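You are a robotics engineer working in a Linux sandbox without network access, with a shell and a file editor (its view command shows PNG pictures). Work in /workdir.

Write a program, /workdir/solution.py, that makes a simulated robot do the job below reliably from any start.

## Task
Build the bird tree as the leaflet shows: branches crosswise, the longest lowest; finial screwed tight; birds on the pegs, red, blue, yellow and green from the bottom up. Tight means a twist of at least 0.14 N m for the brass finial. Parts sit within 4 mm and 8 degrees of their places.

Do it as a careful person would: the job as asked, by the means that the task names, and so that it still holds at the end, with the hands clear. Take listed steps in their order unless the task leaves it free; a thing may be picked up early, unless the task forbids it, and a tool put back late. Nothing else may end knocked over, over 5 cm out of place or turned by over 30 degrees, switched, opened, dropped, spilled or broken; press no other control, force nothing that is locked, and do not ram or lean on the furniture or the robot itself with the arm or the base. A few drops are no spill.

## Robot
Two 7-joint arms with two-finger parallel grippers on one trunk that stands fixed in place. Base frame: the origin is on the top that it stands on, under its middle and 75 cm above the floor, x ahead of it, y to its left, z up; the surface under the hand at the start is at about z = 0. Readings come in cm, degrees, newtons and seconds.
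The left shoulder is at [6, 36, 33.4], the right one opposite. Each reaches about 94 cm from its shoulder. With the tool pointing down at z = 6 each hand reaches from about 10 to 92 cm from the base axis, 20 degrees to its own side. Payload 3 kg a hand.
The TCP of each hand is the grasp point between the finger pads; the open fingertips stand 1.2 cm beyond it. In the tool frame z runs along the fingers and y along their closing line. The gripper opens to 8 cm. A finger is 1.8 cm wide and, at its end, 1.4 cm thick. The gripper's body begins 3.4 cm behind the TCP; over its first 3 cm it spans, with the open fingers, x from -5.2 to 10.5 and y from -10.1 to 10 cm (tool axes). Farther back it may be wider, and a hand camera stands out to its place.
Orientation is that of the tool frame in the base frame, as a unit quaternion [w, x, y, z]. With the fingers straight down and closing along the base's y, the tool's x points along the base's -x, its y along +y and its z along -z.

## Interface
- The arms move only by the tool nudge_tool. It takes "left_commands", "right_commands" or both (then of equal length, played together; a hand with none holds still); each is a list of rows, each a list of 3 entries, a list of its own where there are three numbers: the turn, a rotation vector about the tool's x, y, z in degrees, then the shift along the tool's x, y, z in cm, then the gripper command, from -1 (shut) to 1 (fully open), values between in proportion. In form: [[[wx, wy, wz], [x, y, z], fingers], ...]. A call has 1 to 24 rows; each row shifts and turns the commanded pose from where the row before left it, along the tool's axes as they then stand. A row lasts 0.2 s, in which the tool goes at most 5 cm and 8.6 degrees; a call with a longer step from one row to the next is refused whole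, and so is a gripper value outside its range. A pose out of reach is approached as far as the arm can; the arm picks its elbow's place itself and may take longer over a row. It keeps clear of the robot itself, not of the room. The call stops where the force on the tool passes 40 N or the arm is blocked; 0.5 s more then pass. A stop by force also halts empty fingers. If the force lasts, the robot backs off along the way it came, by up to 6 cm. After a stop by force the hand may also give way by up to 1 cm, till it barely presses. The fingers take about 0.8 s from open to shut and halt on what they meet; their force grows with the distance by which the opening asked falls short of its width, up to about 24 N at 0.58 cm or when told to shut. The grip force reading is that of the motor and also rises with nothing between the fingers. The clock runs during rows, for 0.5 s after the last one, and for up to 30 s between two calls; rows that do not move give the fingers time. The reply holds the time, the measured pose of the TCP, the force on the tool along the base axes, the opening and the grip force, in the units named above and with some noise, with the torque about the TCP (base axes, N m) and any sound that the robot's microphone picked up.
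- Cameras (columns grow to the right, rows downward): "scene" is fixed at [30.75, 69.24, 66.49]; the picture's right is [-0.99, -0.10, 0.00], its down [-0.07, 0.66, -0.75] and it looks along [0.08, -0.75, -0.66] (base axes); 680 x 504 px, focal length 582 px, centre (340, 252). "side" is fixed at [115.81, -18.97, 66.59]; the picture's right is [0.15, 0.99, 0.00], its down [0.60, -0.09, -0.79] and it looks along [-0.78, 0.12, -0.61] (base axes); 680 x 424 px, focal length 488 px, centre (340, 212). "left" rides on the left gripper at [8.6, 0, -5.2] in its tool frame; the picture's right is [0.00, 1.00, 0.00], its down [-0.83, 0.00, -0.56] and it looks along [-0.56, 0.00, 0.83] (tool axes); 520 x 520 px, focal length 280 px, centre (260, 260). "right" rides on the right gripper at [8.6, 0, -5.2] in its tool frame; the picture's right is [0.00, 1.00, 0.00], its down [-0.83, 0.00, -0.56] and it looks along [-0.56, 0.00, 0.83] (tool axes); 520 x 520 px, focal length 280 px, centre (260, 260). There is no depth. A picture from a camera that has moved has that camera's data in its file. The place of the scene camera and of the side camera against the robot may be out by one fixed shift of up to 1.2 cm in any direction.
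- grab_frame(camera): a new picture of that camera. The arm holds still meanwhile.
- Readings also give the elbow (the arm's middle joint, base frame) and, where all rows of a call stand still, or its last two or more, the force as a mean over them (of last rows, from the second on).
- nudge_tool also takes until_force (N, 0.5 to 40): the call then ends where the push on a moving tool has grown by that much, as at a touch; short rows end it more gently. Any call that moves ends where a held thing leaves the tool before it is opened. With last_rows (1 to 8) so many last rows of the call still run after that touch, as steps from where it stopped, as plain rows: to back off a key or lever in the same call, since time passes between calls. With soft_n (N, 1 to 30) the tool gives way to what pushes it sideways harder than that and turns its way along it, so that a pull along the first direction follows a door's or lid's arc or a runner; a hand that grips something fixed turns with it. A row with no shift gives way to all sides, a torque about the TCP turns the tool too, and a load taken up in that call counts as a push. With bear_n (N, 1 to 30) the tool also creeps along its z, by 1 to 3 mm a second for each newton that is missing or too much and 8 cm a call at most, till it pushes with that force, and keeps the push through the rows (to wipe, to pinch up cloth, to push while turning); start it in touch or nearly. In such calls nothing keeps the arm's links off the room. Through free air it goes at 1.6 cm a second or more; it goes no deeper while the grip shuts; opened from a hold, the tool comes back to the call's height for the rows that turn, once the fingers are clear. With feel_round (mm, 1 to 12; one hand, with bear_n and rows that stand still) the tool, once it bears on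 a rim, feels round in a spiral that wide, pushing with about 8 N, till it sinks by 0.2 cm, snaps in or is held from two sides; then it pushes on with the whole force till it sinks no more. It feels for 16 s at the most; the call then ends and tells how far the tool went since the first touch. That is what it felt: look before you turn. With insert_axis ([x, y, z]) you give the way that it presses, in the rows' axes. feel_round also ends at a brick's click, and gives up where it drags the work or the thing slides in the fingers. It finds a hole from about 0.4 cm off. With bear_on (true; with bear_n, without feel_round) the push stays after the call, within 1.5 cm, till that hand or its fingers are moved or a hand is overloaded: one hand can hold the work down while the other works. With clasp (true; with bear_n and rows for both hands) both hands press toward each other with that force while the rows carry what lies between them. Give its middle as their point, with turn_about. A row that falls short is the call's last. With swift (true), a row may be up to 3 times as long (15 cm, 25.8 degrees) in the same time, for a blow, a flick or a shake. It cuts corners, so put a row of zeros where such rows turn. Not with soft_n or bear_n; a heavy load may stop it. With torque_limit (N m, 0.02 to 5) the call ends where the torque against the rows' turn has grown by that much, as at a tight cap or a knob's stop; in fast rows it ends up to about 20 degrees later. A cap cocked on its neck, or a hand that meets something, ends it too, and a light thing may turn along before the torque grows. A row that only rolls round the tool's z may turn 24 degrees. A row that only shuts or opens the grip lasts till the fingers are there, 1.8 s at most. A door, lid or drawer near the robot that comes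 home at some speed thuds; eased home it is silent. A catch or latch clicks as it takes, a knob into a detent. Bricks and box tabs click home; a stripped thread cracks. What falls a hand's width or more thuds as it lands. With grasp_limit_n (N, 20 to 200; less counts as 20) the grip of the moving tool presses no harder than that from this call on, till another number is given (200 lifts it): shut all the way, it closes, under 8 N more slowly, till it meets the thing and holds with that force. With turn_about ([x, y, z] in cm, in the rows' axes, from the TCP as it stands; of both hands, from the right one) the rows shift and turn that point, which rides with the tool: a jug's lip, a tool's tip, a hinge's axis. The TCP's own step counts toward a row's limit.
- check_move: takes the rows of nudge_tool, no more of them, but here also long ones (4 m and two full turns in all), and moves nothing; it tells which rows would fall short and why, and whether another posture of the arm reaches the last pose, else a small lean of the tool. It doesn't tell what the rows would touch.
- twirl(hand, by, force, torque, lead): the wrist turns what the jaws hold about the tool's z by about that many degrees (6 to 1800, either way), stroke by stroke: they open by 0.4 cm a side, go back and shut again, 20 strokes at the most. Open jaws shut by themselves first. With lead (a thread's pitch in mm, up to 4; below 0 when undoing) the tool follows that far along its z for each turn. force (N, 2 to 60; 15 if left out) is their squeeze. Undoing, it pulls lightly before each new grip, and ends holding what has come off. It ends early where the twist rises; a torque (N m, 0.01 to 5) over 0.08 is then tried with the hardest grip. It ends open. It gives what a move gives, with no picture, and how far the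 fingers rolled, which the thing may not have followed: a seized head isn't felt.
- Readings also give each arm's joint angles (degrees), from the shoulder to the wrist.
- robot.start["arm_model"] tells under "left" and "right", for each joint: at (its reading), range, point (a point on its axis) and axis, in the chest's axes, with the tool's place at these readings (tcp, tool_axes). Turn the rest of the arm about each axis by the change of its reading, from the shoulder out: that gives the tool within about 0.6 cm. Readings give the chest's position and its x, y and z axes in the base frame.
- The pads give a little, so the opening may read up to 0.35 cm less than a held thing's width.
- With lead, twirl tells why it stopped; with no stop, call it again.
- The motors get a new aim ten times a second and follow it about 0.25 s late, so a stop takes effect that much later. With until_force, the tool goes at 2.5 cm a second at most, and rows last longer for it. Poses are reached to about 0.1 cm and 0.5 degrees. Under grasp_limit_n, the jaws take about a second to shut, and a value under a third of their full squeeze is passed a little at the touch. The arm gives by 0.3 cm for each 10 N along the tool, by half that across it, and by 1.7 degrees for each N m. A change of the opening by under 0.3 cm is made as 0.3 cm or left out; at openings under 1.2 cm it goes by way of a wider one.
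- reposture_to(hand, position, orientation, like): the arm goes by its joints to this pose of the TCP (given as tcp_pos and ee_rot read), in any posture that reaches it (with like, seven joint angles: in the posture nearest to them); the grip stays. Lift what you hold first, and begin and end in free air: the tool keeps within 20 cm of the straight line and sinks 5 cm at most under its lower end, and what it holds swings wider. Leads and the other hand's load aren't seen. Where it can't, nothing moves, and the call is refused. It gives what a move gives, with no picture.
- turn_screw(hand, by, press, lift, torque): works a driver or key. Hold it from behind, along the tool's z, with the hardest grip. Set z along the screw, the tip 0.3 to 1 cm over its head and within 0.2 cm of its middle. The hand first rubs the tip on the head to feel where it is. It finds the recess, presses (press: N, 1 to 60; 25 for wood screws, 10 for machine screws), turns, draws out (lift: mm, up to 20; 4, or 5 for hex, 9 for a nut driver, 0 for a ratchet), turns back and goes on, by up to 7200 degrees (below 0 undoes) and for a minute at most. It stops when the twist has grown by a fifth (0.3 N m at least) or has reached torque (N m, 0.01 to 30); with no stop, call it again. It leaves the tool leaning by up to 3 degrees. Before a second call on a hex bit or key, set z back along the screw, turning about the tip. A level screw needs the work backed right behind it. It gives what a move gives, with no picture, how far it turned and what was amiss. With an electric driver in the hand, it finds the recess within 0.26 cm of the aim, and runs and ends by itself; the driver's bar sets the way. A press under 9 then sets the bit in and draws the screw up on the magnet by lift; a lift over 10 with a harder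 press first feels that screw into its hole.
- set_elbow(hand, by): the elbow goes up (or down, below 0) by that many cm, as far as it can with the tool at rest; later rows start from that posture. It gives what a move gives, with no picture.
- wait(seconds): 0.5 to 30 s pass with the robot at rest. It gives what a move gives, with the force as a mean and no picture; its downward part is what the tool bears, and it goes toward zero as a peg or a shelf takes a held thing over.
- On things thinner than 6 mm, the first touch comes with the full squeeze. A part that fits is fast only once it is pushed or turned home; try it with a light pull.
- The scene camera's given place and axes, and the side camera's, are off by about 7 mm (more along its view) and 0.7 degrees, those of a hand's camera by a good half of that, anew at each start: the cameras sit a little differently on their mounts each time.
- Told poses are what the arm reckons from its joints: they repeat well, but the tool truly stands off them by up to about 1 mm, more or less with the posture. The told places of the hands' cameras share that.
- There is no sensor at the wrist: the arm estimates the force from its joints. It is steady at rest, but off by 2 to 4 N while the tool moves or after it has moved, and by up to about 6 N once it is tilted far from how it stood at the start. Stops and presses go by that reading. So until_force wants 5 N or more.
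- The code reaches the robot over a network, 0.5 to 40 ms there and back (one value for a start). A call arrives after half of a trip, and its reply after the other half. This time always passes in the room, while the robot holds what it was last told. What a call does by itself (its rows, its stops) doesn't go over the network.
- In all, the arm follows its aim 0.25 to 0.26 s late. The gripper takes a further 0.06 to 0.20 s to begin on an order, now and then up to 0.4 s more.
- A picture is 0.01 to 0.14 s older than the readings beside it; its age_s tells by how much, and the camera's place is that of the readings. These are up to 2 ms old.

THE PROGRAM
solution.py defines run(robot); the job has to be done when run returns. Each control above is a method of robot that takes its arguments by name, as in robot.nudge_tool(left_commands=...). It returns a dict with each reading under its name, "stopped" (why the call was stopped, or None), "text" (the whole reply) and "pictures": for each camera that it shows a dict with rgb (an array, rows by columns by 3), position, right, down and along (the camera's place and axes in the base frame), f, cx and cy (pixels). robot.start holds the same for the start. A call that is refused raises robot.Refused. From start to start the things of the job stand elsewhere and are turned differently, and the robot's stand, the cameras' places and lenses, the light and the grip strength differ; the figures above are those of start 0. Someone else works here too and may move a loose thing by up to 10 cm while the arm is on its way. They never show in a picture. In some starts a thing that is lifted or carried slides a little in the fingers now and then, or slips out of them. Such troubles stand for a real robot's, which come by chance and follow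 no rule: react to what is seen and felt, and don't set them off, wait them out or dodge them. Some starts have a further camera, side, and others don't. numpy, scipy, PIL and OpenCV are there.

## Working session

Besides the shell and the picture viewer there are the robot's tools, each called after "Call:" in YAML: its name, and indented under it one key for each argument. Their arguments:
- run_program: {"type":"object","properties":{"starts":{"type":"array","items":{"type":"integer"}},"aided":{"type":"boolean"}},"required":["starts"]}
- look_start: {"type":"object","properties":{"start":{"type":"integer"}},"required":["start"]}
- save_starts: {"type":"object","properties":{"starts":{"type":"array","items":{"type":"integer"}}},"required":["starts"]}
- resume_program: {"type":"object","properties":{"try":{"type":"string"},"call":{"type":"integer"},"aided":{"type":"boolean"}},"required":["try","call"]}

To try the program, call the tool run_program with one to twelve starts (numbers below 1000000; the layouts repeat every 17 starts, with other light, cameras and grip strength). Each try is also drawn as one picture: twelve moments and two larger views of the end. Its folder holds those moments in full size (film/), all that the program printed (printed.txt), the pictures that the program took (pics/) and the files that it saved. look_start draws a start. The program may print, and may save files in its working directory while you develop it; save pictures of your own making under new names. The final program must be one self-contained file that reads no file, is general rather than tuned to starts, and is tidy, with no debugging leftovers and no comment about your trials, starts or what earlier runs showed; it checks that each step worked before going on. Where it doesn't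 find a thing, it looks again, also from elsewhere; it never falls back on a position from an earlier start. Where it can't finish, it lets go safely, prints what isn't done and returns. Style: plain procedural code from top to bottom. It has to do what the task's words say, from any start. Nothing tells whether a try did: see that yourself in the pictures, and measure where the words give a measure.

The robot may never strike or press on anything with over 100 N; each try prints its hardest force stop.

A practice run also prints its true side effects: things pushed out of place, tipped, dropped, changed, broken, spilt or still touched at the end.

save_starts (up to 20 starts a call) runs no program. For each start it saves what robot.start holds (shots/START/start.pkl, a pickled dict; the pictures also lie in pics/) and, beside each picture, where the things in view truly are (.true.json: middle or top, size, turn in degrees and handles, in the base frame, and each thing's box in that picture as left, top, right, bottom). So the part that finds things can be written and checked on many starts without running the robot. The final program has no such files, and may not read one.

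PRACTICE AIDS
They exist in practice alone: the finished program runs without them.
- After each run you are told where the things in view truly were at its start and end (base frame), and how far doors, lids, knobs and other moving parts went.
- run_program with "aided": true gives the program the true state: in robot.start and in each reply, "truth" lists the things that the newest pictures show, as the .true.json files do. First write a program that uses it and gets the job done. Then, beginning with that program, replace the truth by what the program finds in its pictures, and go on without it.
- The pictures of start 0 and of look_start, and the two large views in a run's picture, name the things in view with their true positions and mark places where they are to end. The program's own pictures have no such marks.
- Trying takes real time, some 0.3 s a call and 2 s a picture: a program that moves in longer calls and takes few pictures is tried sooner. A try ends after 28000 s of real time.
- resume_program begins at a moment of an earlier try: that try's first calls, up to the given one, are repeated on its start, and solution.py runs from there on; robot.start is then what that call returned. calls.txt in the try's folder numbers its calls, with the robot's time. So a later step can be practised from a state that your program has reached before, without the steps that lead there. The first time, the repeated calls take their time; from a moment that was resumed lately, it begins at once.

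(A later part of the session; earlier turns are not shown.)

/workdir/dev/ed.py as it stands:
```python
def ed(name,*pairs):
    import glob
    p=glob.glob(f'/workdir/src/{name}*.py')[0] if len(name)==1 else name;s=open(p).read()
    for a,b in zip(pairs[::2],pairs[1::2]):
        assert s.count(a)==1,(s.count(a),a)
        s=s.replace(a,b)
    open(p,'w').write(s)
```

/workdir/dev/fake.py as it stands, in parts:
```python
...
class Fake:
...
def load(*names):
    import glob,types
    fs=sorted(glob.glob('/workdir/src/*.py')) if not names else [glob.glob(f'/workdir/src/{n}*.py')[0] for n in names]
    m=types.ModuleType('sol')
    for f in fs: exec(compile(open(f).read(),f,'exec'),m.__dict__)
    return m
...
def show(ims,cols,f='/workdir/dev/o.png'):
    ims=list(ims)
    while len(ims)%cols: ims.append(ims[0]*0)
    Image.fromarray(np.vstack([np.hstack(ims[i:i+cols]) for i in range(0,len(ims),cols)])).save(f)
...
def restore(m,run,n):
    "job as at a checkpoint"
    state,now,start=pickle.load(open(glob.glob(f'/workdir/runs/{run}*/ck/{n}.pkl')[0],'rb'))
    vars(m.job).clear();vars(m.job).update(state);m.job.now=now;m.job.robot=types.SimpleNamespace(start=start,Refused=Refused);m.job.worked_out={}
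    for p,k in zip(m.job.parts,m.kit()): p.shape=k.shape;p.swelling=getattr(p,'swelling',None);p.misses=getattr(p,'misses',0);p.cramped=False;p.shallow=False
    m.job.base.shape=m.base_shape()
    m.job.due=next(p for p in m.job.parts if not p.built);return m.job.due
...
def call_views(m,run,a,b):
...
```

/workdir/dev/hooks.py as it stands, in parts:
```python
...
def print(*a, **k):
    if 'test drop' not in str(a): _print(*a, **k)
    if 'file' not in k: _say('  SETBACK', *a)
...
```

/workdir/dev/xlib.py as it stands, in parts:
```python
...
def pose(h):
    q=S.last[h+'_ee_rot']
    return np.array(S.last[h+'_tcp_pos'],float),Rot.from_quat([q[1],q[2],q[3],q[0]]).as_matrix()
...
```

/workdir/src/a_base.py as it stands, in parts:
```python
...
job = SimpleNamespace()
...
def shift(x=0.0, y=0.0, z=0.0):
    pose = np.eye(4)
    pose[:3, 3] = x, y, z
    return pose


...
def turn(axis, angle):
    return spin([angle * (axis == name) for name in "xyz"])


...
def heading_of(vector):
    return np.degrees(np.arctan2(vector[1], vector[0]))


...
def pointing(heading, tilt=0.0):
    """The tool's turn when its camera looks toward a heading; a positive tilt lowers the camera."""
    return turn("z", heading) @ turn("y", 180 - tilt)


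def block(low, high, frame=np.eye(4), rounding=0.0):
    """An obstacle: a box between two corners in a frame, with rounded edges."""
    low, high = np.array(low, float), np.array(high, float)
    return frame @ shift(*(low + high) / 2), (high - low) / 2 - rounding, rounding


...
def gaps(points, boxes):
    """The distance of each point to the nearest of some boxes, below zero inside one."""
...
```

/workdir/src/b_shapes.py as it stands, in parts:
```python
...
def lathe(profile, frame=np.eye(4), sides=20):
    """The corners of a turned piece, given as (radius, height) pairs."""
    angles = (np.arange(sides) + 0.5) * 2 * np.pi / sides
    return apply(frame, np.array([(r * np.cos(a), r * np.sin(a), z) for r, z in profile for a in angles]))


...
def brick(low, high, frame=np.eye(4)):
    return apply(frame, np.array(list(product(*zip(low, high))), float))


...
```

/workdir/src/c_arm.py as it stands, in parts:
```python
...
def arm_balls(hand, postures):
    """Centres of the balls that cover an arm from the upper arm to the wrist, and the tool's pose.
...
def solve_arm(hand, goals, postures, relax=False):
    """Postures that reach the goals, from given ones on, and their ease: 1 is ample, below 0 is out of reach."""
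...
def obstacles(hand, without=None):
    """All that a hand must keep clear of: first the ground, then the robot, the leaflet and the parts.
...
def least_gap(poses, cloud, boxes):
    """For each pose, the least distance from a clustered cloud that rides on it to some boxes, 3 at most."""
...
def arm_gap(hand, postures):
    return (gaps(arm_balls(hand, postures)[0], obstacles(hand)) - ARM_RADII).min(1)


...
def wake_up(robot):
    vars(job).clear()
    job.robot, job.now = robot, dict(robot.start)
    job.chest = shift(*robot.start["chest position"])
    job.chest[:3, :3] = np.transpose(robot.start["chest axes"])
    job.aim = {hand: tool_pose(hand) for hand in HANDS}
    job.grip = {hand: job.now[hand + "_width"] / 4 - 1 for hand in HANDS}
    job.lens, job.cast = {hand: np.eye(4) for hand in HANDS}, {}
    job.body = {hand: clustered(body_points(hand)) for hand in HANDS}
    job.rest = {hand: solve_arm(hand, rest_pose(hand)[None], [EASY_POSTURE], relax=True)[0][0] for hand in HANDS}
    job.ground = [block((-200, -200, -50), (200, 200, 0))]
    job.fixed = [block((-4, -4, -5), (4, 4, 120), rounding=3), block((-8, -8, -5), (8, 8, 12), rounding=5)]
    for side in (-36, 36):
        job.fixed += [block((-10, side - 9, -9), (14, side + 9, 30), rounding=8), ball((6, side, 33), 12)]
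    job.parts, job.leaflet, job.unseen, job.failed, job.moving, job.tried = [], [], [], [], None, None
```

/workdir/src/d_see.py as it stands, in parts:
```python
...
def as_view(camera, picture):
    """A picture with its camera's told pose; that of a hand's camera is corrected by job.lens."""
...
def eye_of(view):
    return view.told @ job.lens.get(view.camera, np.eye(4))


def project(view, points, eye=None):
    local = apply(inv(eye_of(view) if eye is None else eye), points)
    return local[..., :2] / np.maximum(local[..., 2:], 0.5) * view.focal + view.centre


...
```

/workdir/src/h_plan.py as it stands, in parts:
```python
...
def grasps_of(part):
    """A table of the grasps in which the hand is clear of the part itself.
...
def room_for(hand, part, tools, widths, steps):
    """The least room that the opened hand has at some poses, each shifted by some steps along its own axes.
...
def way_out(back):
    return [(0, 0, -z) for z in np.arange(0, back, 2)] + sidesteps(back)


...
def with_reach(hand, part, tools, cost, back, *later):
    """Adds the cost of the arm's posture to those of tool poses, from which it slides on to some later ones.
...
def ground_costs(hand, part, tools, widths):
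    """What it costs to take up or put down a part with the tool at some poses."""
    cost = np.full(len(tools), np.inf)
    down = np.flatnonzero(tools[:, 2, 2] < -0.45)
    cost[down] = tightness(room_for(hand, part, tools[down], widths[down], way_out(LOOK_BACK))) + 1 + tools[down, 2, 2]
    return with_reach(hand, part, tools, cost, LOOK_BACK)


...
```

View /workdir/runs/038_start85/x_scene.png

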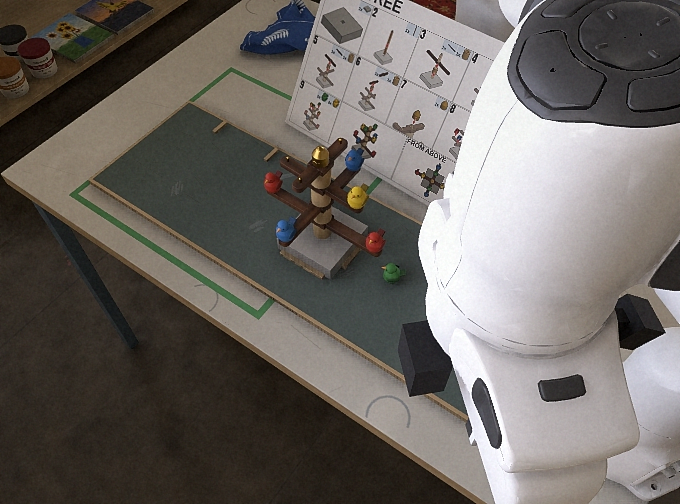

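View /workdir/runs/038_start85/film.png

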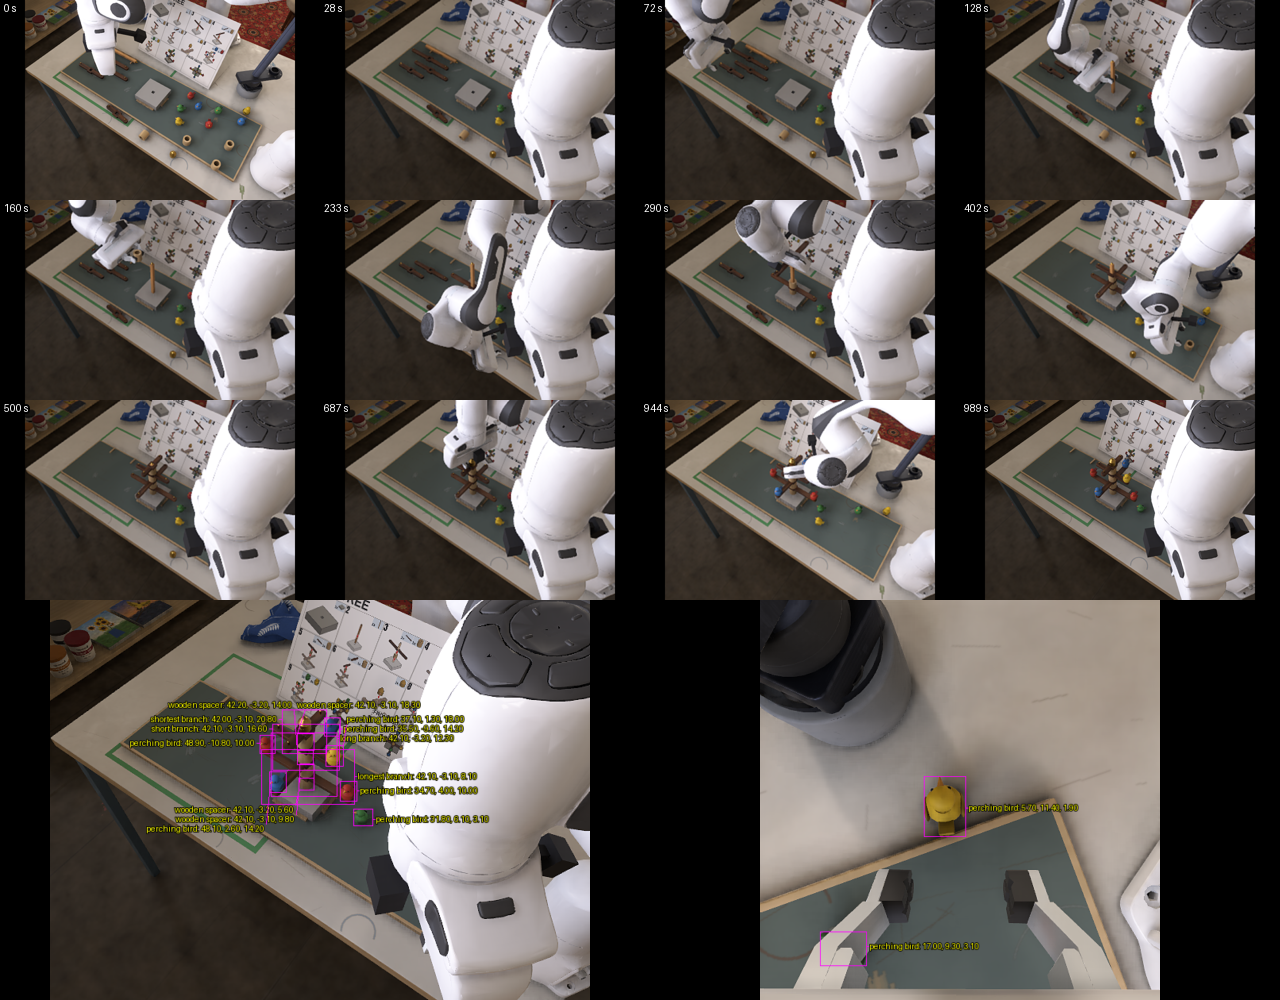

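```bash
cd /workdir/dev; PYTHONPATH=. python - <<'EOF'
from ed import ed
ed('i','''        roomy = least_gap(tool[None] @ shift(*wider[side]), cloud, boxes)[0] > 0.9
''','''        roomy = not job.due.cramped and least_gap(tool[None] @ shift(*wider[side]), cloud, boxes)[0] > 0.9
''')
EOF
cat > t_b0.py <<'EOF'
from fake import *
m=load();np.set_printoptions(precision=2,suppress=True,linewidth=200)
p=restore(m,'035_start85',536);J=m.job;P=p.pose.copy();rng=np.random.default_rng(0)
G=m.grasps_of(p)
for k in range(14):
    d=rng.normal(0,.2,2)*(k>0);a=rng.normal(0,5)*(k>0)
    p.pose=m.shift(*d)@P@m.turn('z',a);out=[]
    for cr in (False,True):
        p.cramped=cr
        for h in m.HANDS:
            c=m.ground_costs(h,p,p.pose@G.taken,G.width);out.append(int(np.isfinite(c).sum()))
    print(d,round(a),out)
p.pose=P;p.cramped=True
T=P@G.taken
for h in m.HANDS:
    down=np.flatnonzero(T[:,2,2]<-.45);room=m.room_for(h,p,T[down],G.width[down],m.way_out(7));ok=down[room>0]
    print(h,len(down),len(ok))
    for i in ok:
        q,e=m.solve_arm(h,T[i][None],[m.EASY_POSTURE],relax=True)
        print('  ',G.width[i],G.cost[i].round(1),T[i][:3,2],T[i][:3,0],q[0].round(),e.round(2),m.arm_gap(h,q).round(1), (m.gaps(m.arm_balls(h,q)[0],m.obstacles(h))-m.ARM_RADII).argmin())
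EOF
OMP_NUM_THREADS=1 python t_b0.py | cut -c1-170 | head -90
```

```text
[ 0. -0.] 0 [0, 0, 0, 4]
[ 0.02 -0.11] 2 [0, 1, 0, 3]
[0.26 0.19] -4 [0, 0, 0, 1]
[-0.25 -0.12] 0 [0, 1, 0, 5]
[-0.47 -0.04] -6 [0, 1, 0, 2]
[-0.15 -0.11] -2 [0, 3, 0, 4]
[0.08 0.21] -1 [0, 0, 0, 1]
[ 0.27 -0.13] 2 [0, 0, 0, 2]
[0.18 0.02] -4 [0, 0, 0, 0]
[-0.18 -0.09] 1 [0, 0, 0, 4]
[-0.2  -0.04] -1 [0, 2, 0, 5]
[0.11 0.04] 2 [0, 0, 0, 1]
[-0.13 -0.03] 4 [0, 2, 0, 3]
[ 0.3  -0.25] 8 [0, 3, 0, 4]
left 2522 18
   2.75 0.4 [-0.55 -0.26 -0.79] [-0.72 -0.33  0.61] [ 61.  15.  15. 167. 103.  34.  -3.] [0.51] [5.2] 6
   2.75 0.4 [-0.45 -0.21 -0.87] [-0.79 -0.36  0.5 ] [ 68.  13.  16. 166. 109.  26.  -1.] [0.55] [2.] 6
   2.75 0.3 [-0.58 -0.18 -0.79] [-0.76 -0.24  0.61] [ 61.  15.  15. 166.  95.  34.  -1.] [0.58] [3.8] 6
   2.75 0.3 [-0.55 -0.26 -0.79] [-0.72 -0.33  0.61] [ 61.  15.  15. 167. 104.  34.  -3.] [0.5] [5.] 6
   2.75 0.3 [-0.45 -0.21 -0.87] [-0.79 -0.36  0.5 ] [ 68.  13.  16. 167. 109.  26.  -1.] [0.54] [1.8] 6
   2.75 5.6 [-0.32 -0.2  -0.92] [ 0.78  0.49 -0.38] [  79.   12.   12.  166.  121.   19. -178.] [0.61] [-0.3] 6
   2.75 5.6 [-0.29 -0.25 -0.92] [ 0.71  0.59 -0.38] [  81.   12.   10.  166.  129.   19. -178.] [0.62] [0.7] 6
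   2.75 5.6 [-0.26 -0.28 -0.92] [ 0.63  0.68 -0.38] [  83.   12.    8.  166.  137.   20. -179.] [0.63] [1.7] 6
   2.75 5.6 [-0.22 -0.31 -0.92] [ 0.53  0.76 -0.38] [  88.   12.    4.  166.  144.   20. -178.] [0.61] [0.8] 10
   2.75 5.6 [-0.55 -0.26 -0.79] [-0.72 -0.33  0.61] [ 61.  14.  15. 168. 102.  34.  -2.] [0.45] [5.4] 6
   2.75 5.6 [-0.45 -0.21 -0.87] [-0.79 -0.36  0.5 ] [ 68.  12.  16. 167. 108.  27.   0.] [0.48] [2.1] 6
   2.75 5.6 [-0.35 -0.16 -0.92] [ 0.84  0.39 -0.38] [  78.   12.   13.  166.  113.   19. -177.] [0.59] [-1.3] 6
   2.75 5.7 [-0.32 -0.2  -0.92] [ 0.78  0.49 -0.38] [  80.   13.   11.  165.  122.   19. -180.] [0.67] [-0.1] 6
   2.75 5.7 [-0.29 -0.25 -0.92] [ 0.71  0.59 -0.38] [  81.   13.    9.  165.  130.   20. -180.] [0.68] [0.9] 6
   2.75 5.7 [-0.26 -0.28 -0.92] [ 0.63  0.68 -0.38] [  84.   13.    7.  165.  138.   20. -180.] [0.67] [1.9] 6
   2.75 5.7 [-0.22 -0.31 -0.92] [ 0.53  0.76 -0.38] [  89.   13.    2.  165.  145.   21. -179.] [0.65] [1.] 10
   2.75 5.7 [-0.45 -0.21 -0.87] [-0.79 -0.36  0.5 ] [ 67.  14.  16. 167. 109.  26.  -2.] [0.55] [2.3] 6
   2.75 5.7 [-0.35 -0.16 -0.92] [ 0.84  0.39 -0.38] [  78.   13.   12.  165.  114.   19. -179.] [0.66] [-1.1] 6
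right 2522 10
   2.75 0.4 [-0.55 -0.26 -0.79] [-0.72 -0.33  0.61] [ 65.  35.  17. 124.  28.  49.  32.] [4.68] [3.5] 4
   2.75 0.4 [-0.45 -0.21 -0.87] [-0.79 -0.36  0.5 ] [ 67.  32.  17. 128.  25.  41.  35.] [4.42] [0.6] 4
   2.75 0.3 [-0.58 -0.18 -0.79] [-0.76 -0.24  0.61] [ 63.  34.  18. 127.  33.  45.  33.] [4.52] [3.6] 4
   2.75 0.3 [-0.55 -0.26 -0.79] [-0.72 -0.33  0.61] [ 65.  35.  17. 124.  28.  48.  32.] [4.68] [3.4] 4
   2.75 0.3 [-0.45 -0.21 -0.87] [-0.79 -0.36  0.5 ] [ 67.  32.  17. 128.  25.  41.  35.] [4.4] [0.5] 4
   2.75 5.6 [-0.55 -0.26 -0.79] [-0.72 -0.33  0.61] [ 64.  35.  16. 124.  28.  49.  32.] [4.69] [3.6] 4
   2.75 5.6 [-0.45 -0.21 -0.87] [-0.79 -0.36  0.5 ] [ 67.  32.  16. 128.  25.  41.  35.] [4.43] [0.7] 4
   2.75 5.6 [-0.35 -0.16 -0.92] [ 0.84  0.39 -0.38] [  60.   31.   25.  132.   12.   32. -133.] [4.] [-1.7] 4
   2.75 5.7 [-0.45 -0.21 -0.87] [-0.79 -0.36  0.5 ] [ 67.  33.  17. 128.  25.  41.  35.] [4.45] [0.8] 4
   2.75 5.7 [-0.35 -0.16 -0.92] [ 0.84  0.39 -0.38] [  59.   32.   25.  132.   11.   31. -133.] [4.02] [-1.5] 4
```

```bash
cd /workdir/dev; cat > t_post.py <<'EOF'
from fake import *
m=load();np.set_printoptions(precision=2,suppress=True,linewidth=200)
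p=restore(m,'035_start85',536);J=m.job
V=call_views(m,'035_start85',536,590)
print([(v.call,v.camera) for v in V])
ims=[]
def draw(v):
    im=(255*(np.clip(v.rgb,0,255)/255)**.7).astype(np.uint8).copy()
    for r,col in ((4,(0,255,0)),(6,(255,255,0)),(8,(255,0,0))):
        for z in (0,):
            pts=m.lathe([(r,z)],sides=60)
            for q in m.project(v,pts): cv2.circle(im,tuple(int(a) for a in q),1,col,-1)
    for z in (4,8,12,16):
        for q in m.project(v,m.lathe([(4,z)],sides=30)): cv2.circle(im,tuple(int(a) for a in q),1,(0,255,255),-1)
    for x in np.arange(-10,14.1,.5):
        for y in (27,45):
            cv2.circle(im,tuple(int(a) for a in m.project(v,np.array([[x,y,0.]]))[0]),1,(255,0,255),-1)
    for y in np.arange(27,45.1,.5):
        for x in (-10,14):
            cv2.circle(im,tuple(int(a) for a in m.project(v,np.array([[x,y,0.]]))[0]),1,(255,0,255),-1)
    return im
show([draw(v) for v in V[:7] if v.call!=536][:6],3)
EOF
OMP_NUM_THREADS=1 python t_post.py
```

```text
[(536, 'right'), (539, 'right'), (544, 'right'), (552, 'left'), (557, 'right'), (559, 'right'), (562, 'right'), (567, 'right'), (575, 'left'), (580, 'right'), (582, 'right'), (585, 'right'), (587, 'right')]
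```

View /workdir/dev/o.png

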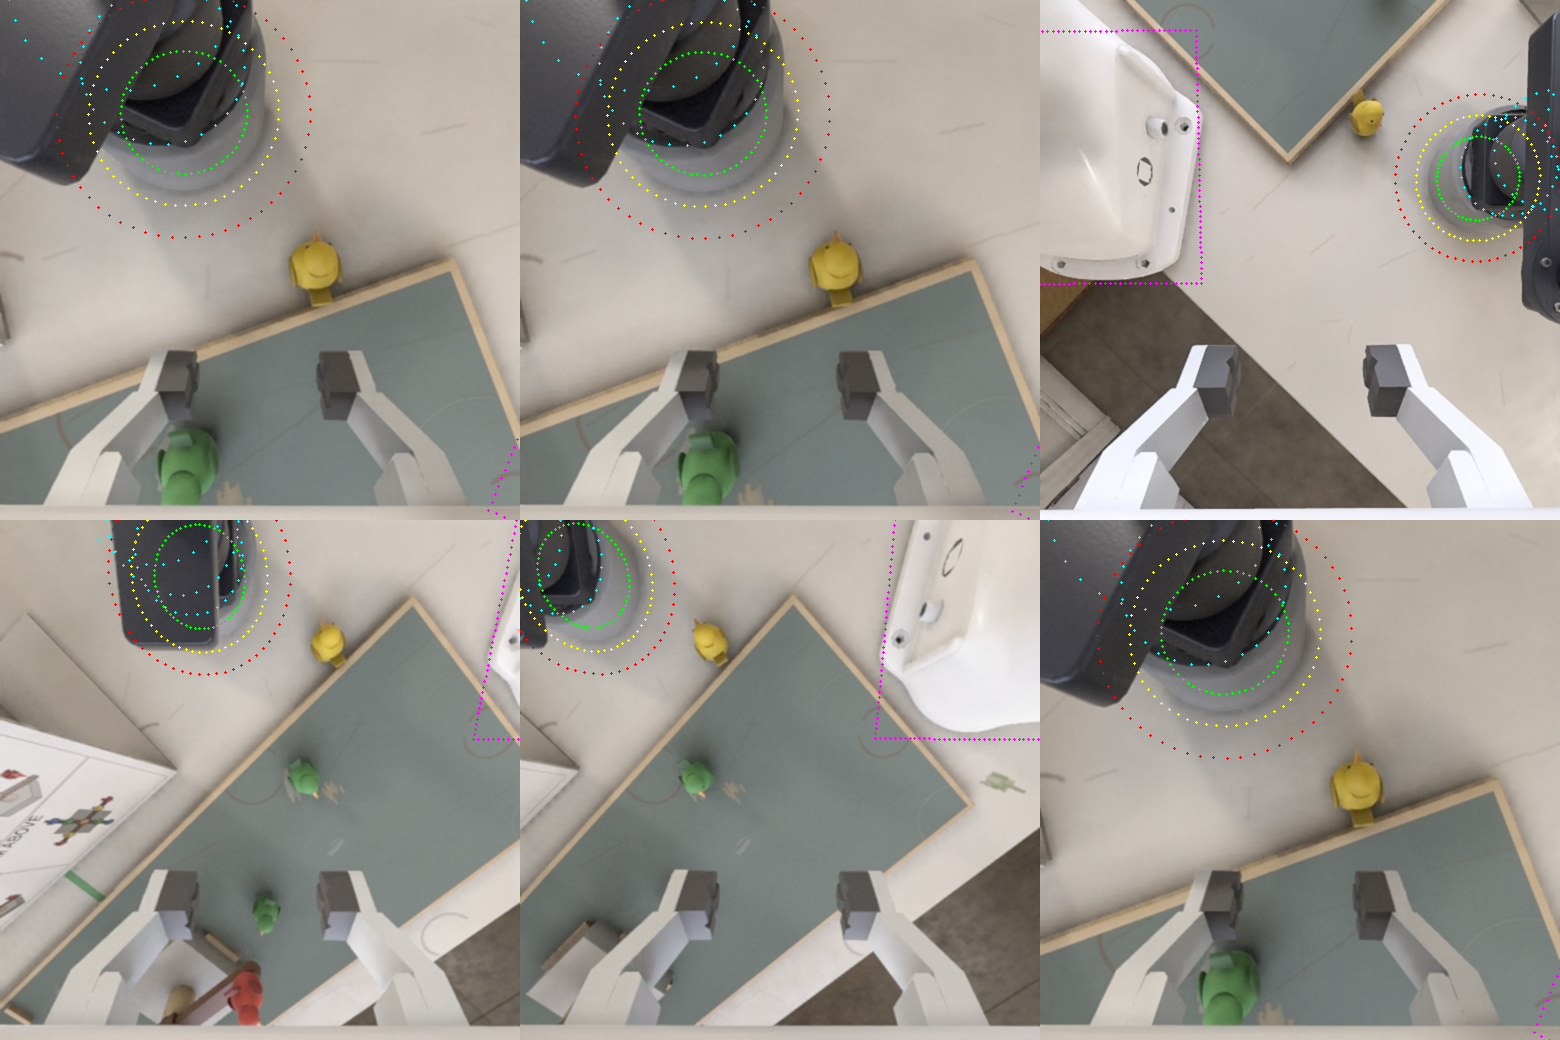

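```bash
cd /workdir/dev; cat > t_post2.py <<'EOF'
from fake import *
m=load();np.set_printoptions(precision=2,suppress=True,linewidth=200)
ims=[]
for i in range(17):
    r=Fake(i);m.wake_up(r)
    for cam in ('scene','side'):
        if cam not in r.start['pictures']: continue
        v=m.as_view(cam,r.start['pictures'][cam])
        c=m.project(v,np.array([[0,0,5.],[0,0,25]]))
        if not ((c>20).all() and (c[:,0]<v.rgb.shape[1]-20).all()): continue
        x=m.project(v,np.array([[0,0,18.]]))[0];d=np.linalg.norm(m.eye_of(v)[:3,3]-[0,0,18]);w=24/d*v.focal;k=190/w
        A=np.array([[k,0,190-k*x[0]],[0,k,190-k*x[1]]])
        im=cv2.warpAffine(v.rgb,A,(380,380),flags=cv2.INTER_CUBIC);im=(255*(np.clip(im,0,255)/255)**.6).astype(np.uint8)
        for rr,z in ((5.2,0),(4,10),(4,20),(4,30),(4,40)):
            for q in m.project(v,m.lathe([(rr,z)],sides=30))@A[:,:2].T+A[:,2]: cv2.circle(im,tuple(int(a) for a in q),1,(0,255,255),-1)
        cv2.putText(im,f'{i} {cam} {m.eye_of(v)[:3,3].round()}',(3,14),0,.45,(255,0,0),1);ims.append(im)
print(len(ims));show(ims[:12],4)
EOF
OMP_NUM_THREADS=1 python t_post2.py
```

```text
33
```

View /workdir/dev/o.png

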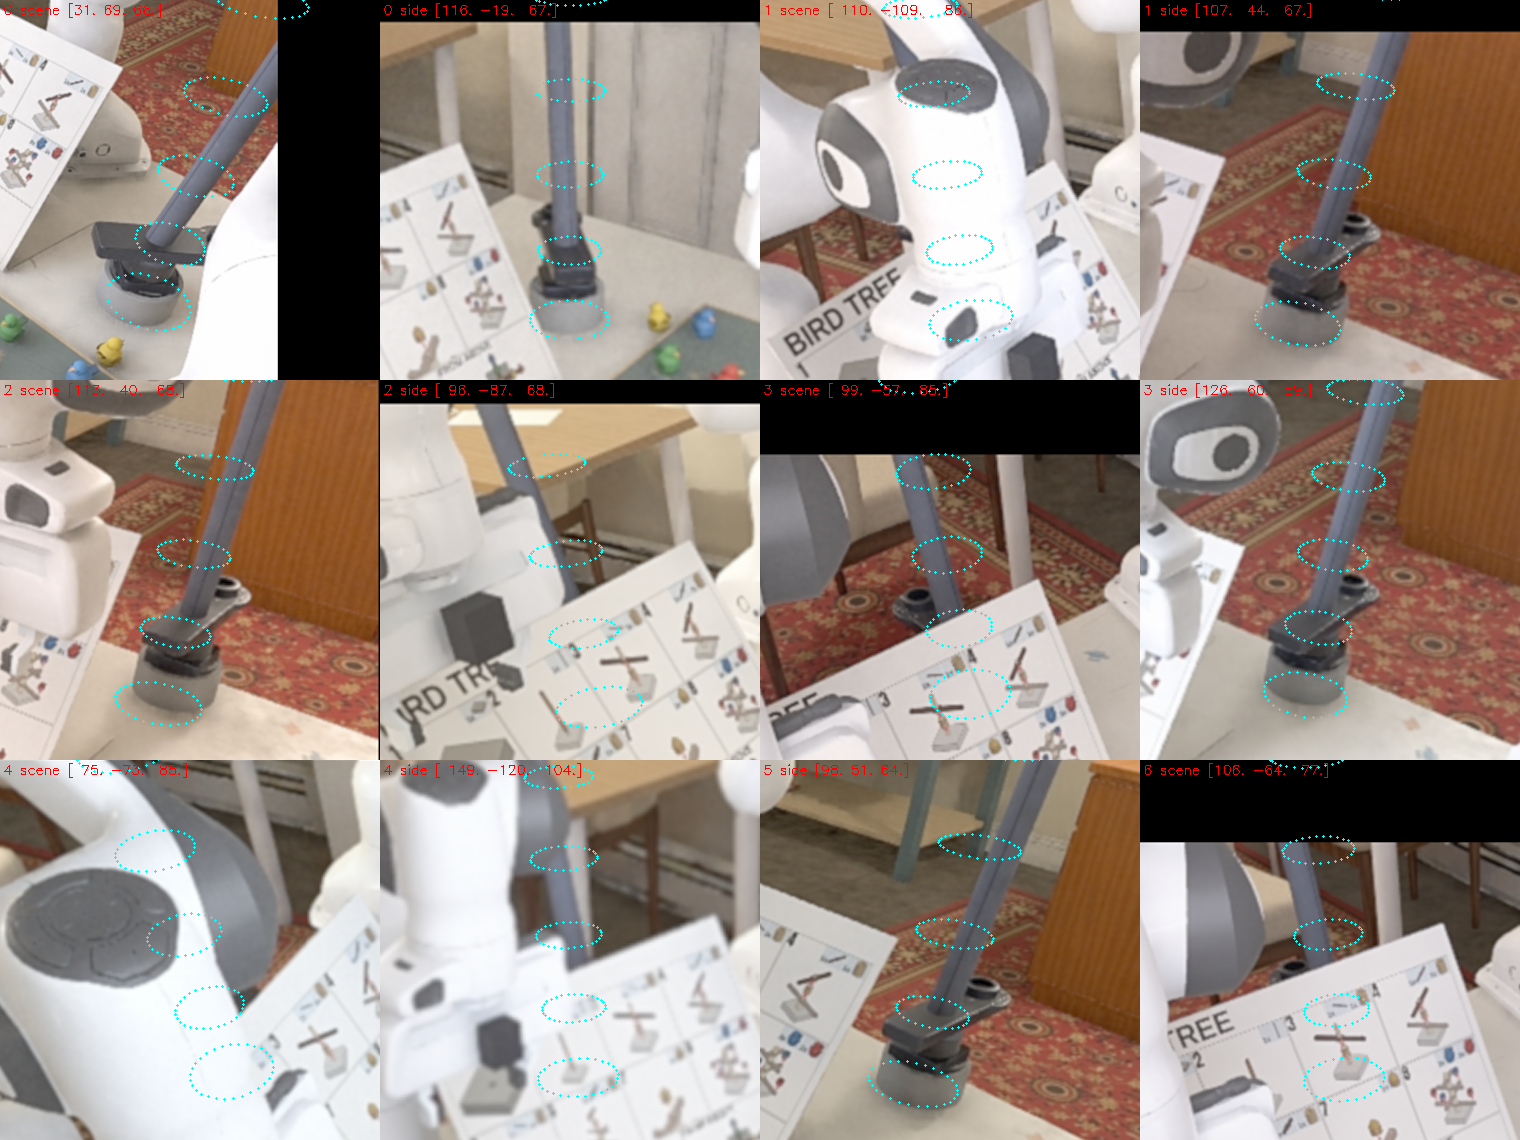

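```bash
cd /workdir/dev; cat > t_post.py <<'EOF'
from fake import *
from itertools import product,combinations
m=load();np.set_printoptions(precision=2,suppress=True,linewidth=200)
p=restore(m,'035_start85',536);J=m.job
V=call_views(m,'035_start85',536,590)
def draw(v,A=None):
    im=(255*(np.clip(v.rgb,0,255)/255)**.5).astype(np.uint8).copy()
    def pts(P,col):
        for q in m.project(v,P): cv2.circle(im,tuple(int(a) for a in q),1,col,-1)
    for z in (0,6.5): pts(m.lathe([(5.4,z)],sides=60),(0,255,0))
    C=m.brick((-14,-2.8,8),(7.5,2.8,12))
    for a,b in combinations(C,2):
        if (a!=b).sum()==1: pts(np.linspace(a,b,25),(255,255,0))
    return im
ims=[draw(v) for v in V if v.call in (539,552,557,559,562)]
r=Fake(0);v=m.as_view('scene',r.start['pictures']['scene']);ims.append(cv2.resize(draw(v)[130:330,480:680],(520,520)))
show(ims,3)
EOF
OMP_NUM_THREADS=1 python t_post.py
```

```text
(no output)
```

View /workdir/dev/o.png

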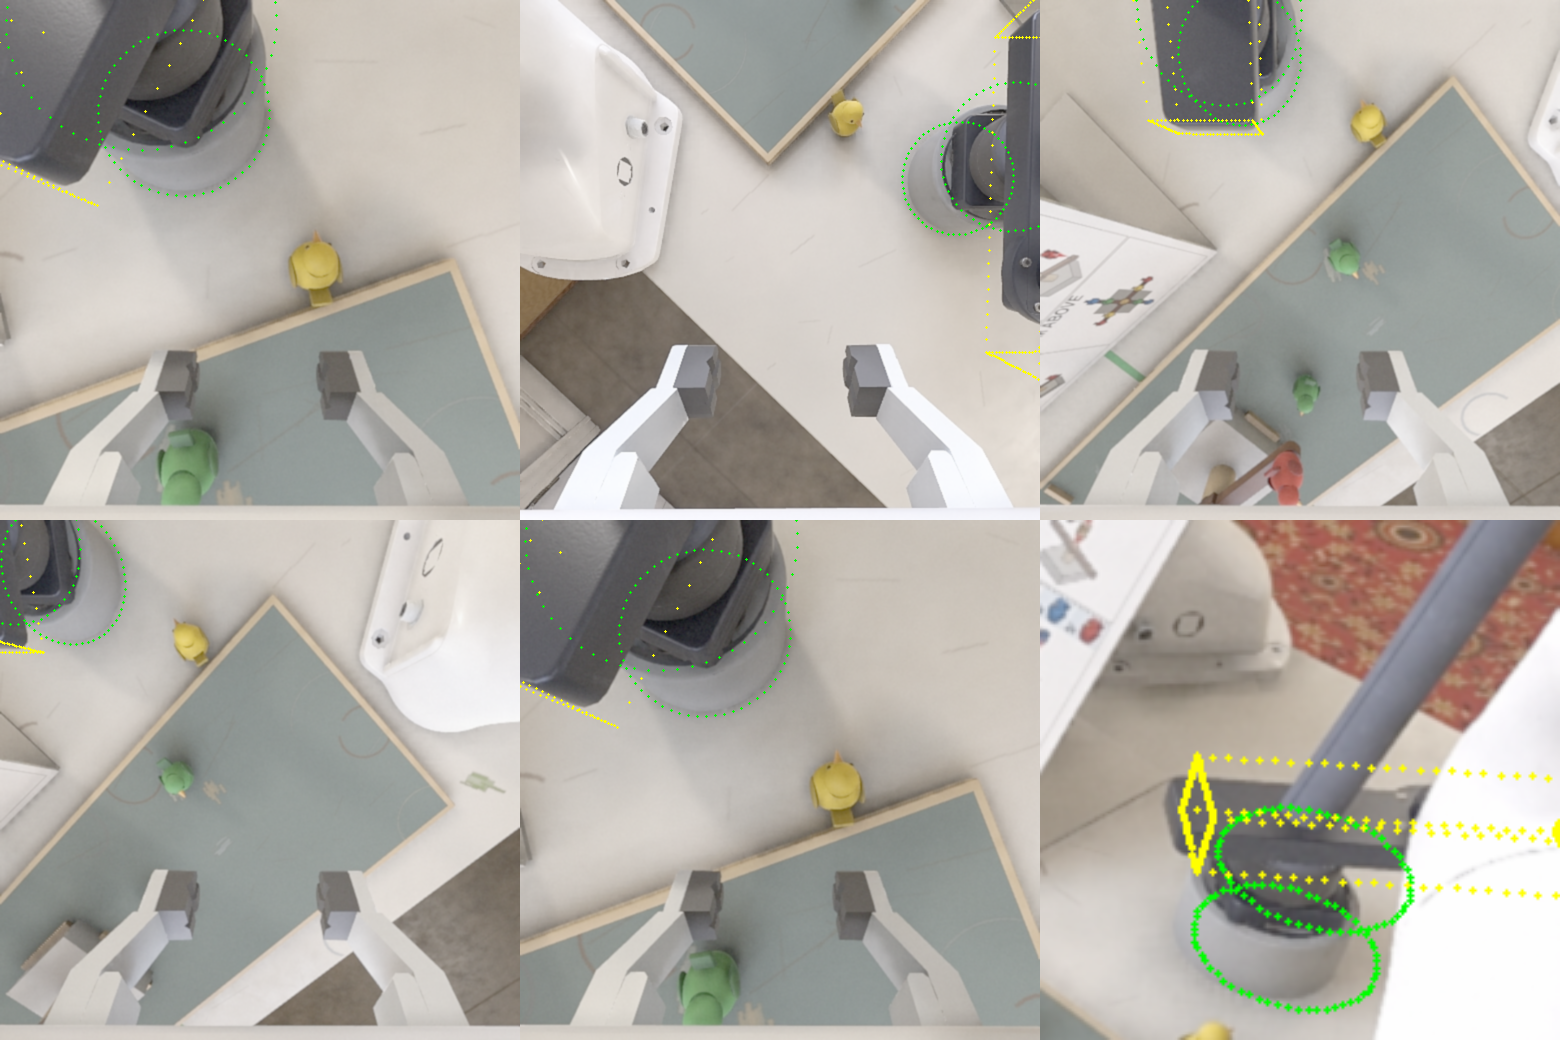

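```bash
cd /workdir/dev; PYTHONPATH=. python - <<'EOF'
from ed import ed
ed('c','''    job.fixed = [block((-4, -4, -5), (4, 4, 120), rounding=3), block((-8, -8, -5), (8, 8, 12), rounding=5)]
''','''    job.fixed = [block((-8, -4, -5), (4, 4, 120), rounding=3), block((-6, -6, -5), (6, 6, 11), rounding=5),
                 block((-14, -3.2, 7), (8, 3.2, 12.5))]
''')
ed('t_b0.py','J=m.job;P=','J=m.job;J.fixed[:2]=[m.block((-8, -4, -5), (4, 4, 120), rounding=3), m.block((-6, -6, -5), (6, 6, 11), rounding=5),m.block((-14, -3.2, 7), (8, 3.2, 12.5))];P=')
EOF
OMP_NUM_THREADS=1 python t_b0.py | cut -c1-170 | awk 'NR<16 || NR%6==0' | head -60
```

```text
[ 0. -0.] 0 [0, 0, 0, 3]
[ 0.02 -0.11] 2 [0, 1, 0, 4]
[0.26 0.19] -4 [0, 0, 0, 1]
[-0.25 -0.12] 0 [0, 2, 0, 6]
[-0.47 -0.04] -6 [0, 3, 0, 6]
[-0.15 -0.11] -2 [0, 4, 0, 5]
[0.08 0.21] -1 [0, 0, 0, 1]
[ 0.27 -0.13] 2 [0, 0, 0, 2]
[0.18 0.02] -4 [0, 0, 0, 0]
[-0.18 -0.09] 1 [0, 1, 0, 5]
[-0.2  -0.04] -1 [0, 3, 0, 7]
[0.11 0.04] 2 [0, 0, 0, 0]
[-0.13 -0.03] 4 [0, 2, 0, 0]
[ 0.3  -0.25] 8 [0, 3, 0, 3]
left 2522 103
   2.75 0.2 [-0.2  -0.17 -0.97] [ 0.74  0.62 -0.26] [  94.   15.    3.  162.  132.   13. -175.] [0.99] [-3.1] 6
   2.75 0.2 [-0.08 -0.11 -0.99] [ 0.57  0.81 -0.13] [ 73.  20.  12. 174.  -1. -25. -39.] [-1.] [2.3] 6
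   2.75 0.2 [-0.35 -0.16 -0.92] [ 0.84  0.39 -0.38] [  79.   14.   12.  165.  115.   19. -180.] [0.73] [-1.3] 6
   2.75 0.4 [-0.18 -0.19 -0.97] [ 0.65  0.71 -0.26] [  97.   15.    1.  162.  137.   12. -172.] [0.97] [-2.4] 6
   2.75 0.4 [-0. -0. -1.] [ 0.46  0.89 -0.  ] [ 84.  15.  12. 174.  14. -12. -37.] [-1.] [-0.2] 10
   2.75 0.4 [-0.23 -0.11 -0.97] [-0.88 -0.41  0.26] [ 84.  15.  13. 163. 118.  11.   3.] [0.79] [-4.5] 6
   2.75 0.3 [-0.29 -0.25 -0.92] [ 0.71  0.59 -0.38] [  82.   13.    9.  165.  130.   20. -179.] [0.69] [0.6] 6
   2.75 0.3 [-0.15 -0.21 -0.97] [ 0.56  0.79 -0.26] [ 103.   15.   -5.  162.  142.   13. -168.] [0.98] [-2.2] 6
   2.75 0.3 [-0.48 -0.15 -0.87] [-0.83 -0.26  0.5 ] [ 68.  13.  16. 166. 100.  26.   0.] [0.57] [0.7] 6
   2.75 5.6 [-0.22 -0.14 -0.97] [ 0.82  0.52 -0.26] [  90.   13.    8.  164.  123.   12. -173.] [0.83] [-4.] 6
   2.75 5.6 [-0.18 -0.19 -0.97] [ 0.65  0.71 -0.26] [  95.   13.    2.  163.  136.   12. -171.] [0.92] [-2.4] 6
   2.75 5.6 [-0. -0. -1.] [ 0.46  0.89 -0.  ] [ 84.  13.  12. 174.  14. -11. -36.] [-1.] [-0.4] 10
   2.75 5.6 [-0.23 -0.11 -0.97] [-0.88 -0.41  0.26] [ 83.  13.  14. 164. 116.  11.   5.] [0.74] [-4.6] 6
   2.75 5.7 [-0.2  -0.17 -0.97] [ 0.74  0.62 -0.26] [  93.   14.    4.  163.  131.   12. -174.] [0.93] [-3.] 6
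   2.75 5.7 [-0.08 -0.11 -0.99] [ 0.57  0.81 -0.13] [ 73.  19.  12. 174.  -2. -24. -39.] [-1.] [2.2] 9
   2.75 5.7 [-0.35 -0.16 -0.92] [-0.84 -0.39  0.38] [ 75.  14.  15. 165. 114.  19.   0.] [0.68] [-1.] 6
   1.74 6.2 [-0.18 -0.19 -0.97] [ 0.65  0.71 -0.26] [  93.   10.    6.  164.  133.   10. -166.] [0.76] [-3.6] 6
   2.75 0.2 [-0.11 -0.07 -0.99] [ 0.84  0.53 -0.13] [  67.   30.   19.  137.  -10.   20. -118.] [3.5] [-7.1] 6
   2.75 0.2 [-0. -0. -1.] [ 0.58  0.82 -0.  ] [  73.   28.   13.  139.  -25.   15. -126.] [2.59] [-9.3] 6
   2.75 0.2 [-0.32 -0.2  -0.92] [-0.78 -0.49  0.38] [ 70.  31.  15. 130.  17.  35.  37.] [4.19] [-2.4] 4
   2.75 0.4 [-0. -0. -1.] [ 0.77  0.64 -0.  ] [  73.   28.   13.  139.  -24.   15. -111.] [2.6] [-9.5] 6
   2.75 0.4 [-0.15 -0.21 -0.97] [ 0.56  0.79 -0.26] [  66.   31.   21.  131.   -6.   33. -145.] [4.08] [-4.9] 4
   2.75 0.4 [-0.35 -0.16 -0.92] [-0.84 -0.39  0.38] [ 69.  30.  16. 132.  21.  33.  40.] [4.05] [-2.3] 4
   2.75 0.3 [-0.11 -0.07 -0.99] [ 0.84  0.53 -0.13] [  67.   29.   19.  137.  -10.   20. -119.] [3.48] [-7.] 6
   2.75 0.3 [-0. -0. -1.] [ 0.58  0.82 -0.  ] [  73.   28.   14.  139.  -25.   15. -126.] [2.6] [-9.4] 6
   2.75 0.3 [-0.58 -0.18 -0.79] [-0.76 -0.24  0.61] [ 63.  34.  18. 127.  33.  45.  33.] [4.52] [3.6] 4
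   2.75 0.3 [-0.29 -0.25 -0.92] [-0.71 -0.59  0.38] [ 71.  31.  15. 129.  14.  38.  33.] [4.32] [-2.7] 4
   2.75 5.6 [-0. -0. -1.] [ 0.68  0.74 -0.  ] [  73.   27.   14.  139.  -24.   16. -119.] [2.61] [-9.5] 6
   2.75 5.6 [-0.06 -0.12 -0.99] [ 0.46  0.88 -0.13] [  68.   29.   19.  135.  -14.   25. -143.] [3.67] [-6.6] 5
   2.75 5.6 [-0.32 -0.2  -0.92] [-0.78 -0.49  0.38] [ 70.  30.  15. 130.  17.  36.  37.] [4.2] [-2.4] 4
   2.75 5.6 [-0.35 -0.16 -0.92] [ 0.84  0.39 -0.38] [  60.   31.   25.  132.   12.   32. -133.] [4.] [-1.7] 4
   2.75 5.7 [-0.09 -0.1  -0.99] [ 0.67  0.73 -0.13] [  67.   29.   19.  136.  -12.   23. -131.] [3.6] [-6.7] 6
   2.75 5.7 [-0.45 -0.21 -0.87] [-0.79 -0.36  0.5 ] [ 67.  33.  17. 128.  25.  41.  35.] [4.45] [0.8] 4
   2.75 5.7 [-0.35 -0.16 -0.92] [ 0.84  0.39 -0.38] [  59.   32.   25.  132.   11.   31. -133.] [4.02] [-1.5] 4
   1.74 6.2 [-0.12 -0.23 -0.97] [ 0.45  0.86 -0.26] [  67.   28.   20.  132.   -6.   36. -151.] [4.04] [-5.9] 4
```

```bash
cd /workdir/dev; cat > t_b1.py <<'EOF'
from fake import *
m=load();np.set_printoptions(precision=2,suppress=True,linewidth=200)
p=restore(m,'035_start85',536);J=m.job;J.fixed[:2]=[m.block((-8, -4, -5), (4, 4, 120), rounding=3), m.block((-6, -6, -5), (6, 6, 11), rounding=5),m.block((-14, -3.2, 7), (8, 3.2, 12.5))]
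P=p.pose;print(P[:3,3],m.heading_of(P[:,0]));p.cramped=True
hs=np.arange(-195,-100,7.5)
for h in m.HANDS:
  for flip in (0,180):
    print(h,flip,'reach cost (x = hand hits fixed things); heading',hs)
    for tilt in np.arange(-60,-14,7.5):
        T=np.array([m.shift(*P[:3,3])@m.shift(z=1.3)@m.pointing(a,tilt)@m.turn('z',flip)@m.shift(z=-.4) for a in hs])
        c=m.with_reach(h,p,T,np.zeros(len(T)),7)
        g=np.min([m.least_gap(T@m.shift(*s),J.body[h],m.obstacles(h,p)) for s in m.way_out(7)],0)
        print(tilt,' '.join('  x ' if gg<.3 else '  - ' if np.isinf(cc) else f'{cc:4.1f}' for cc,gg in zip(c,g)))
G=m.grasps_of(p);T=P@G.taken
sel=np.flatnonzero((T[:,2,2]<-.45)&(T[:,2,2]>-.85)&(T[:,0,2]<-.4)&(T[:,2,0]>0))
r=m.room_for('right',p,T[sel],G.width[sel],m.way_out(7))
for i,x in zip(sel,r):
    if x>-.3: print(G.width[i],G.cost[i].round(1),round(m.heading_of(T[i][:,2])),round(np.degrees(np.arccos(-T[i][2,2]))),G.held[i][:3,3],round(x,2))
EOF
OMP_NUM_THREADS=1 python t_b1.py | cut -c1-190 | head -90
```

```text
[ 5.37 11.25  0.  ] -147.64662464513373
left 0 reach cost (x = hand hits fixed things); heading [-195.  -187.5 -180.  -172.5 -165.  -157.5 -150.  -142.5 -135.  -127.5 -120.  -112.5 -105. ]
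-60.0   x    x    x    x    x    x    x    x    x    x    x    x    x 
-52.5   x    x    x    x    x    x    x    x    x    x    x    x    x 
-45.0   x    x    x    x    x    x    x    x    x    x    x    x    x 
-37.5   x    x    x    x    x    x    x    x    x    x    x    x    x 
-30.0   x    x    x    x    x    x    x    x    x    x    x    x    x 
-22.5   x    x    x    x    x    x    x    x    x    x    x    x    x 
-15.0   x    x    x    x    x    x    x    x    x    x    x    x    x 
left 180 reach cost (x = hand hits fixed things); heading [-195.  -187.5 -180.  -172.5 -165.  -157.5 -150.  -142.5 -135.  -127.5 -120.  -112.5 -105. ]
-60.0   x    x    x    x    x    x    x    x    x    x    x    x    x 
-52.5   x    x    x    x    x    x    x    x    x    x    x    x    x 
-45.0   x    x    x    x    x    x    x    x    x    x    x    x    x 
-37.5   x    x    x    x    x    x    x    x    x    x    x    x    x 
-30.0   x    x    x    x    x    x    x    x    x    x    x    x    x 
-22.5   x    x    x    x    x    x    x    x    x    x    x    x    x 
-15.0   x    x    x    x    x    x    x    x    x    x    x    x    x 
right 0 reach cost (x = hand hits fixed things); heading [-195.  -187.5 -180.  -172.5 -165.  -157.5 -150.  -142.5 -135.  -127.5 -120.  -112.5 -105. ]
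-60.0   x    x    x    x    x    x    x    x    x    x    x    x    x 
-52.5   x    x    x    x    x    x    x    x    x    x    x    x    x 
-45.0   x    x    x    x    x    x    x    x    x    x    x    x    x 
-37.5   x    x    x    x    x    x    x    x    x    x    x    x    x 
-30.0   x    x    x    x    x    x    x    x    x    x    x    x    x 
-22.5   x    x    x    x    x    x    x    x    x    x    x    x    x 
-15.0   x    x    x    x    x    x    x    x    x    x    x    x    x 
right 180 reach cost (x = hand hits fixed things); heading [-195.  -187.5 -180.  -172.5 -165.  -157.5 -150.  -142.5 -135.  -127.5 -120.  -112.5 -105. ]
-60.0   x    x    x    x    x    x    x    x    x    x    x    x    x 
-52.5   x    x    x    x    x    x    x    x    x    x    x    x    x 
-45.0   x    x    x    x    x    x    x    x    x    x    x    x    x 
-37.5   x    x    x    x    x    x    x    x    x    x    x    x    x 
-30.0   x    x    x    x    x    x    x    x    x    x    x    x    x 
-22.5   x    x    x    x    x    x    x    x    x    x    x    x    x 
-15.0   x    x    x    x    x    x    x    x    x    x    x    x    x 
2.75 0.4 -155 37 [-0.42  0.06  1.66] 1.13
2.75 0.4 -140 37 [-0.42 -0.06  1.66] -0.24
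2.75 0.4 -133 60 [-0.59 -0.16  1.45] -0.17
2.75 0.4 -133 37 [-0.41 -0.11  1.66] -0.06
2.75 0.3 -163 37 [-0.26  0.07  1.76] 0.88
2.75 0.3 -155 37 [-0.27  0.04  1.76] 1.13
2.75 0.3 -140 37 [-0.27 -0.04  1.76] -0.18
2.75 5.6 -155 45 [-0.81  0.11  1.91] -0.01
2.75 5.6 -155 37 [-0.69  0.09  2.01] 1.13
2.75 5.6 -148 45 [-0.81  0.    1.91] -0.01
2.75 5.6 -140 45 [-0.81 -0.11  1.91] -0.01
2.75 5.6 -133 45 [-0.79 -0.21  1.91] -0.01
2.75 5.6 -133 37 [-0.68 -0.18  2.01] -0.05
```

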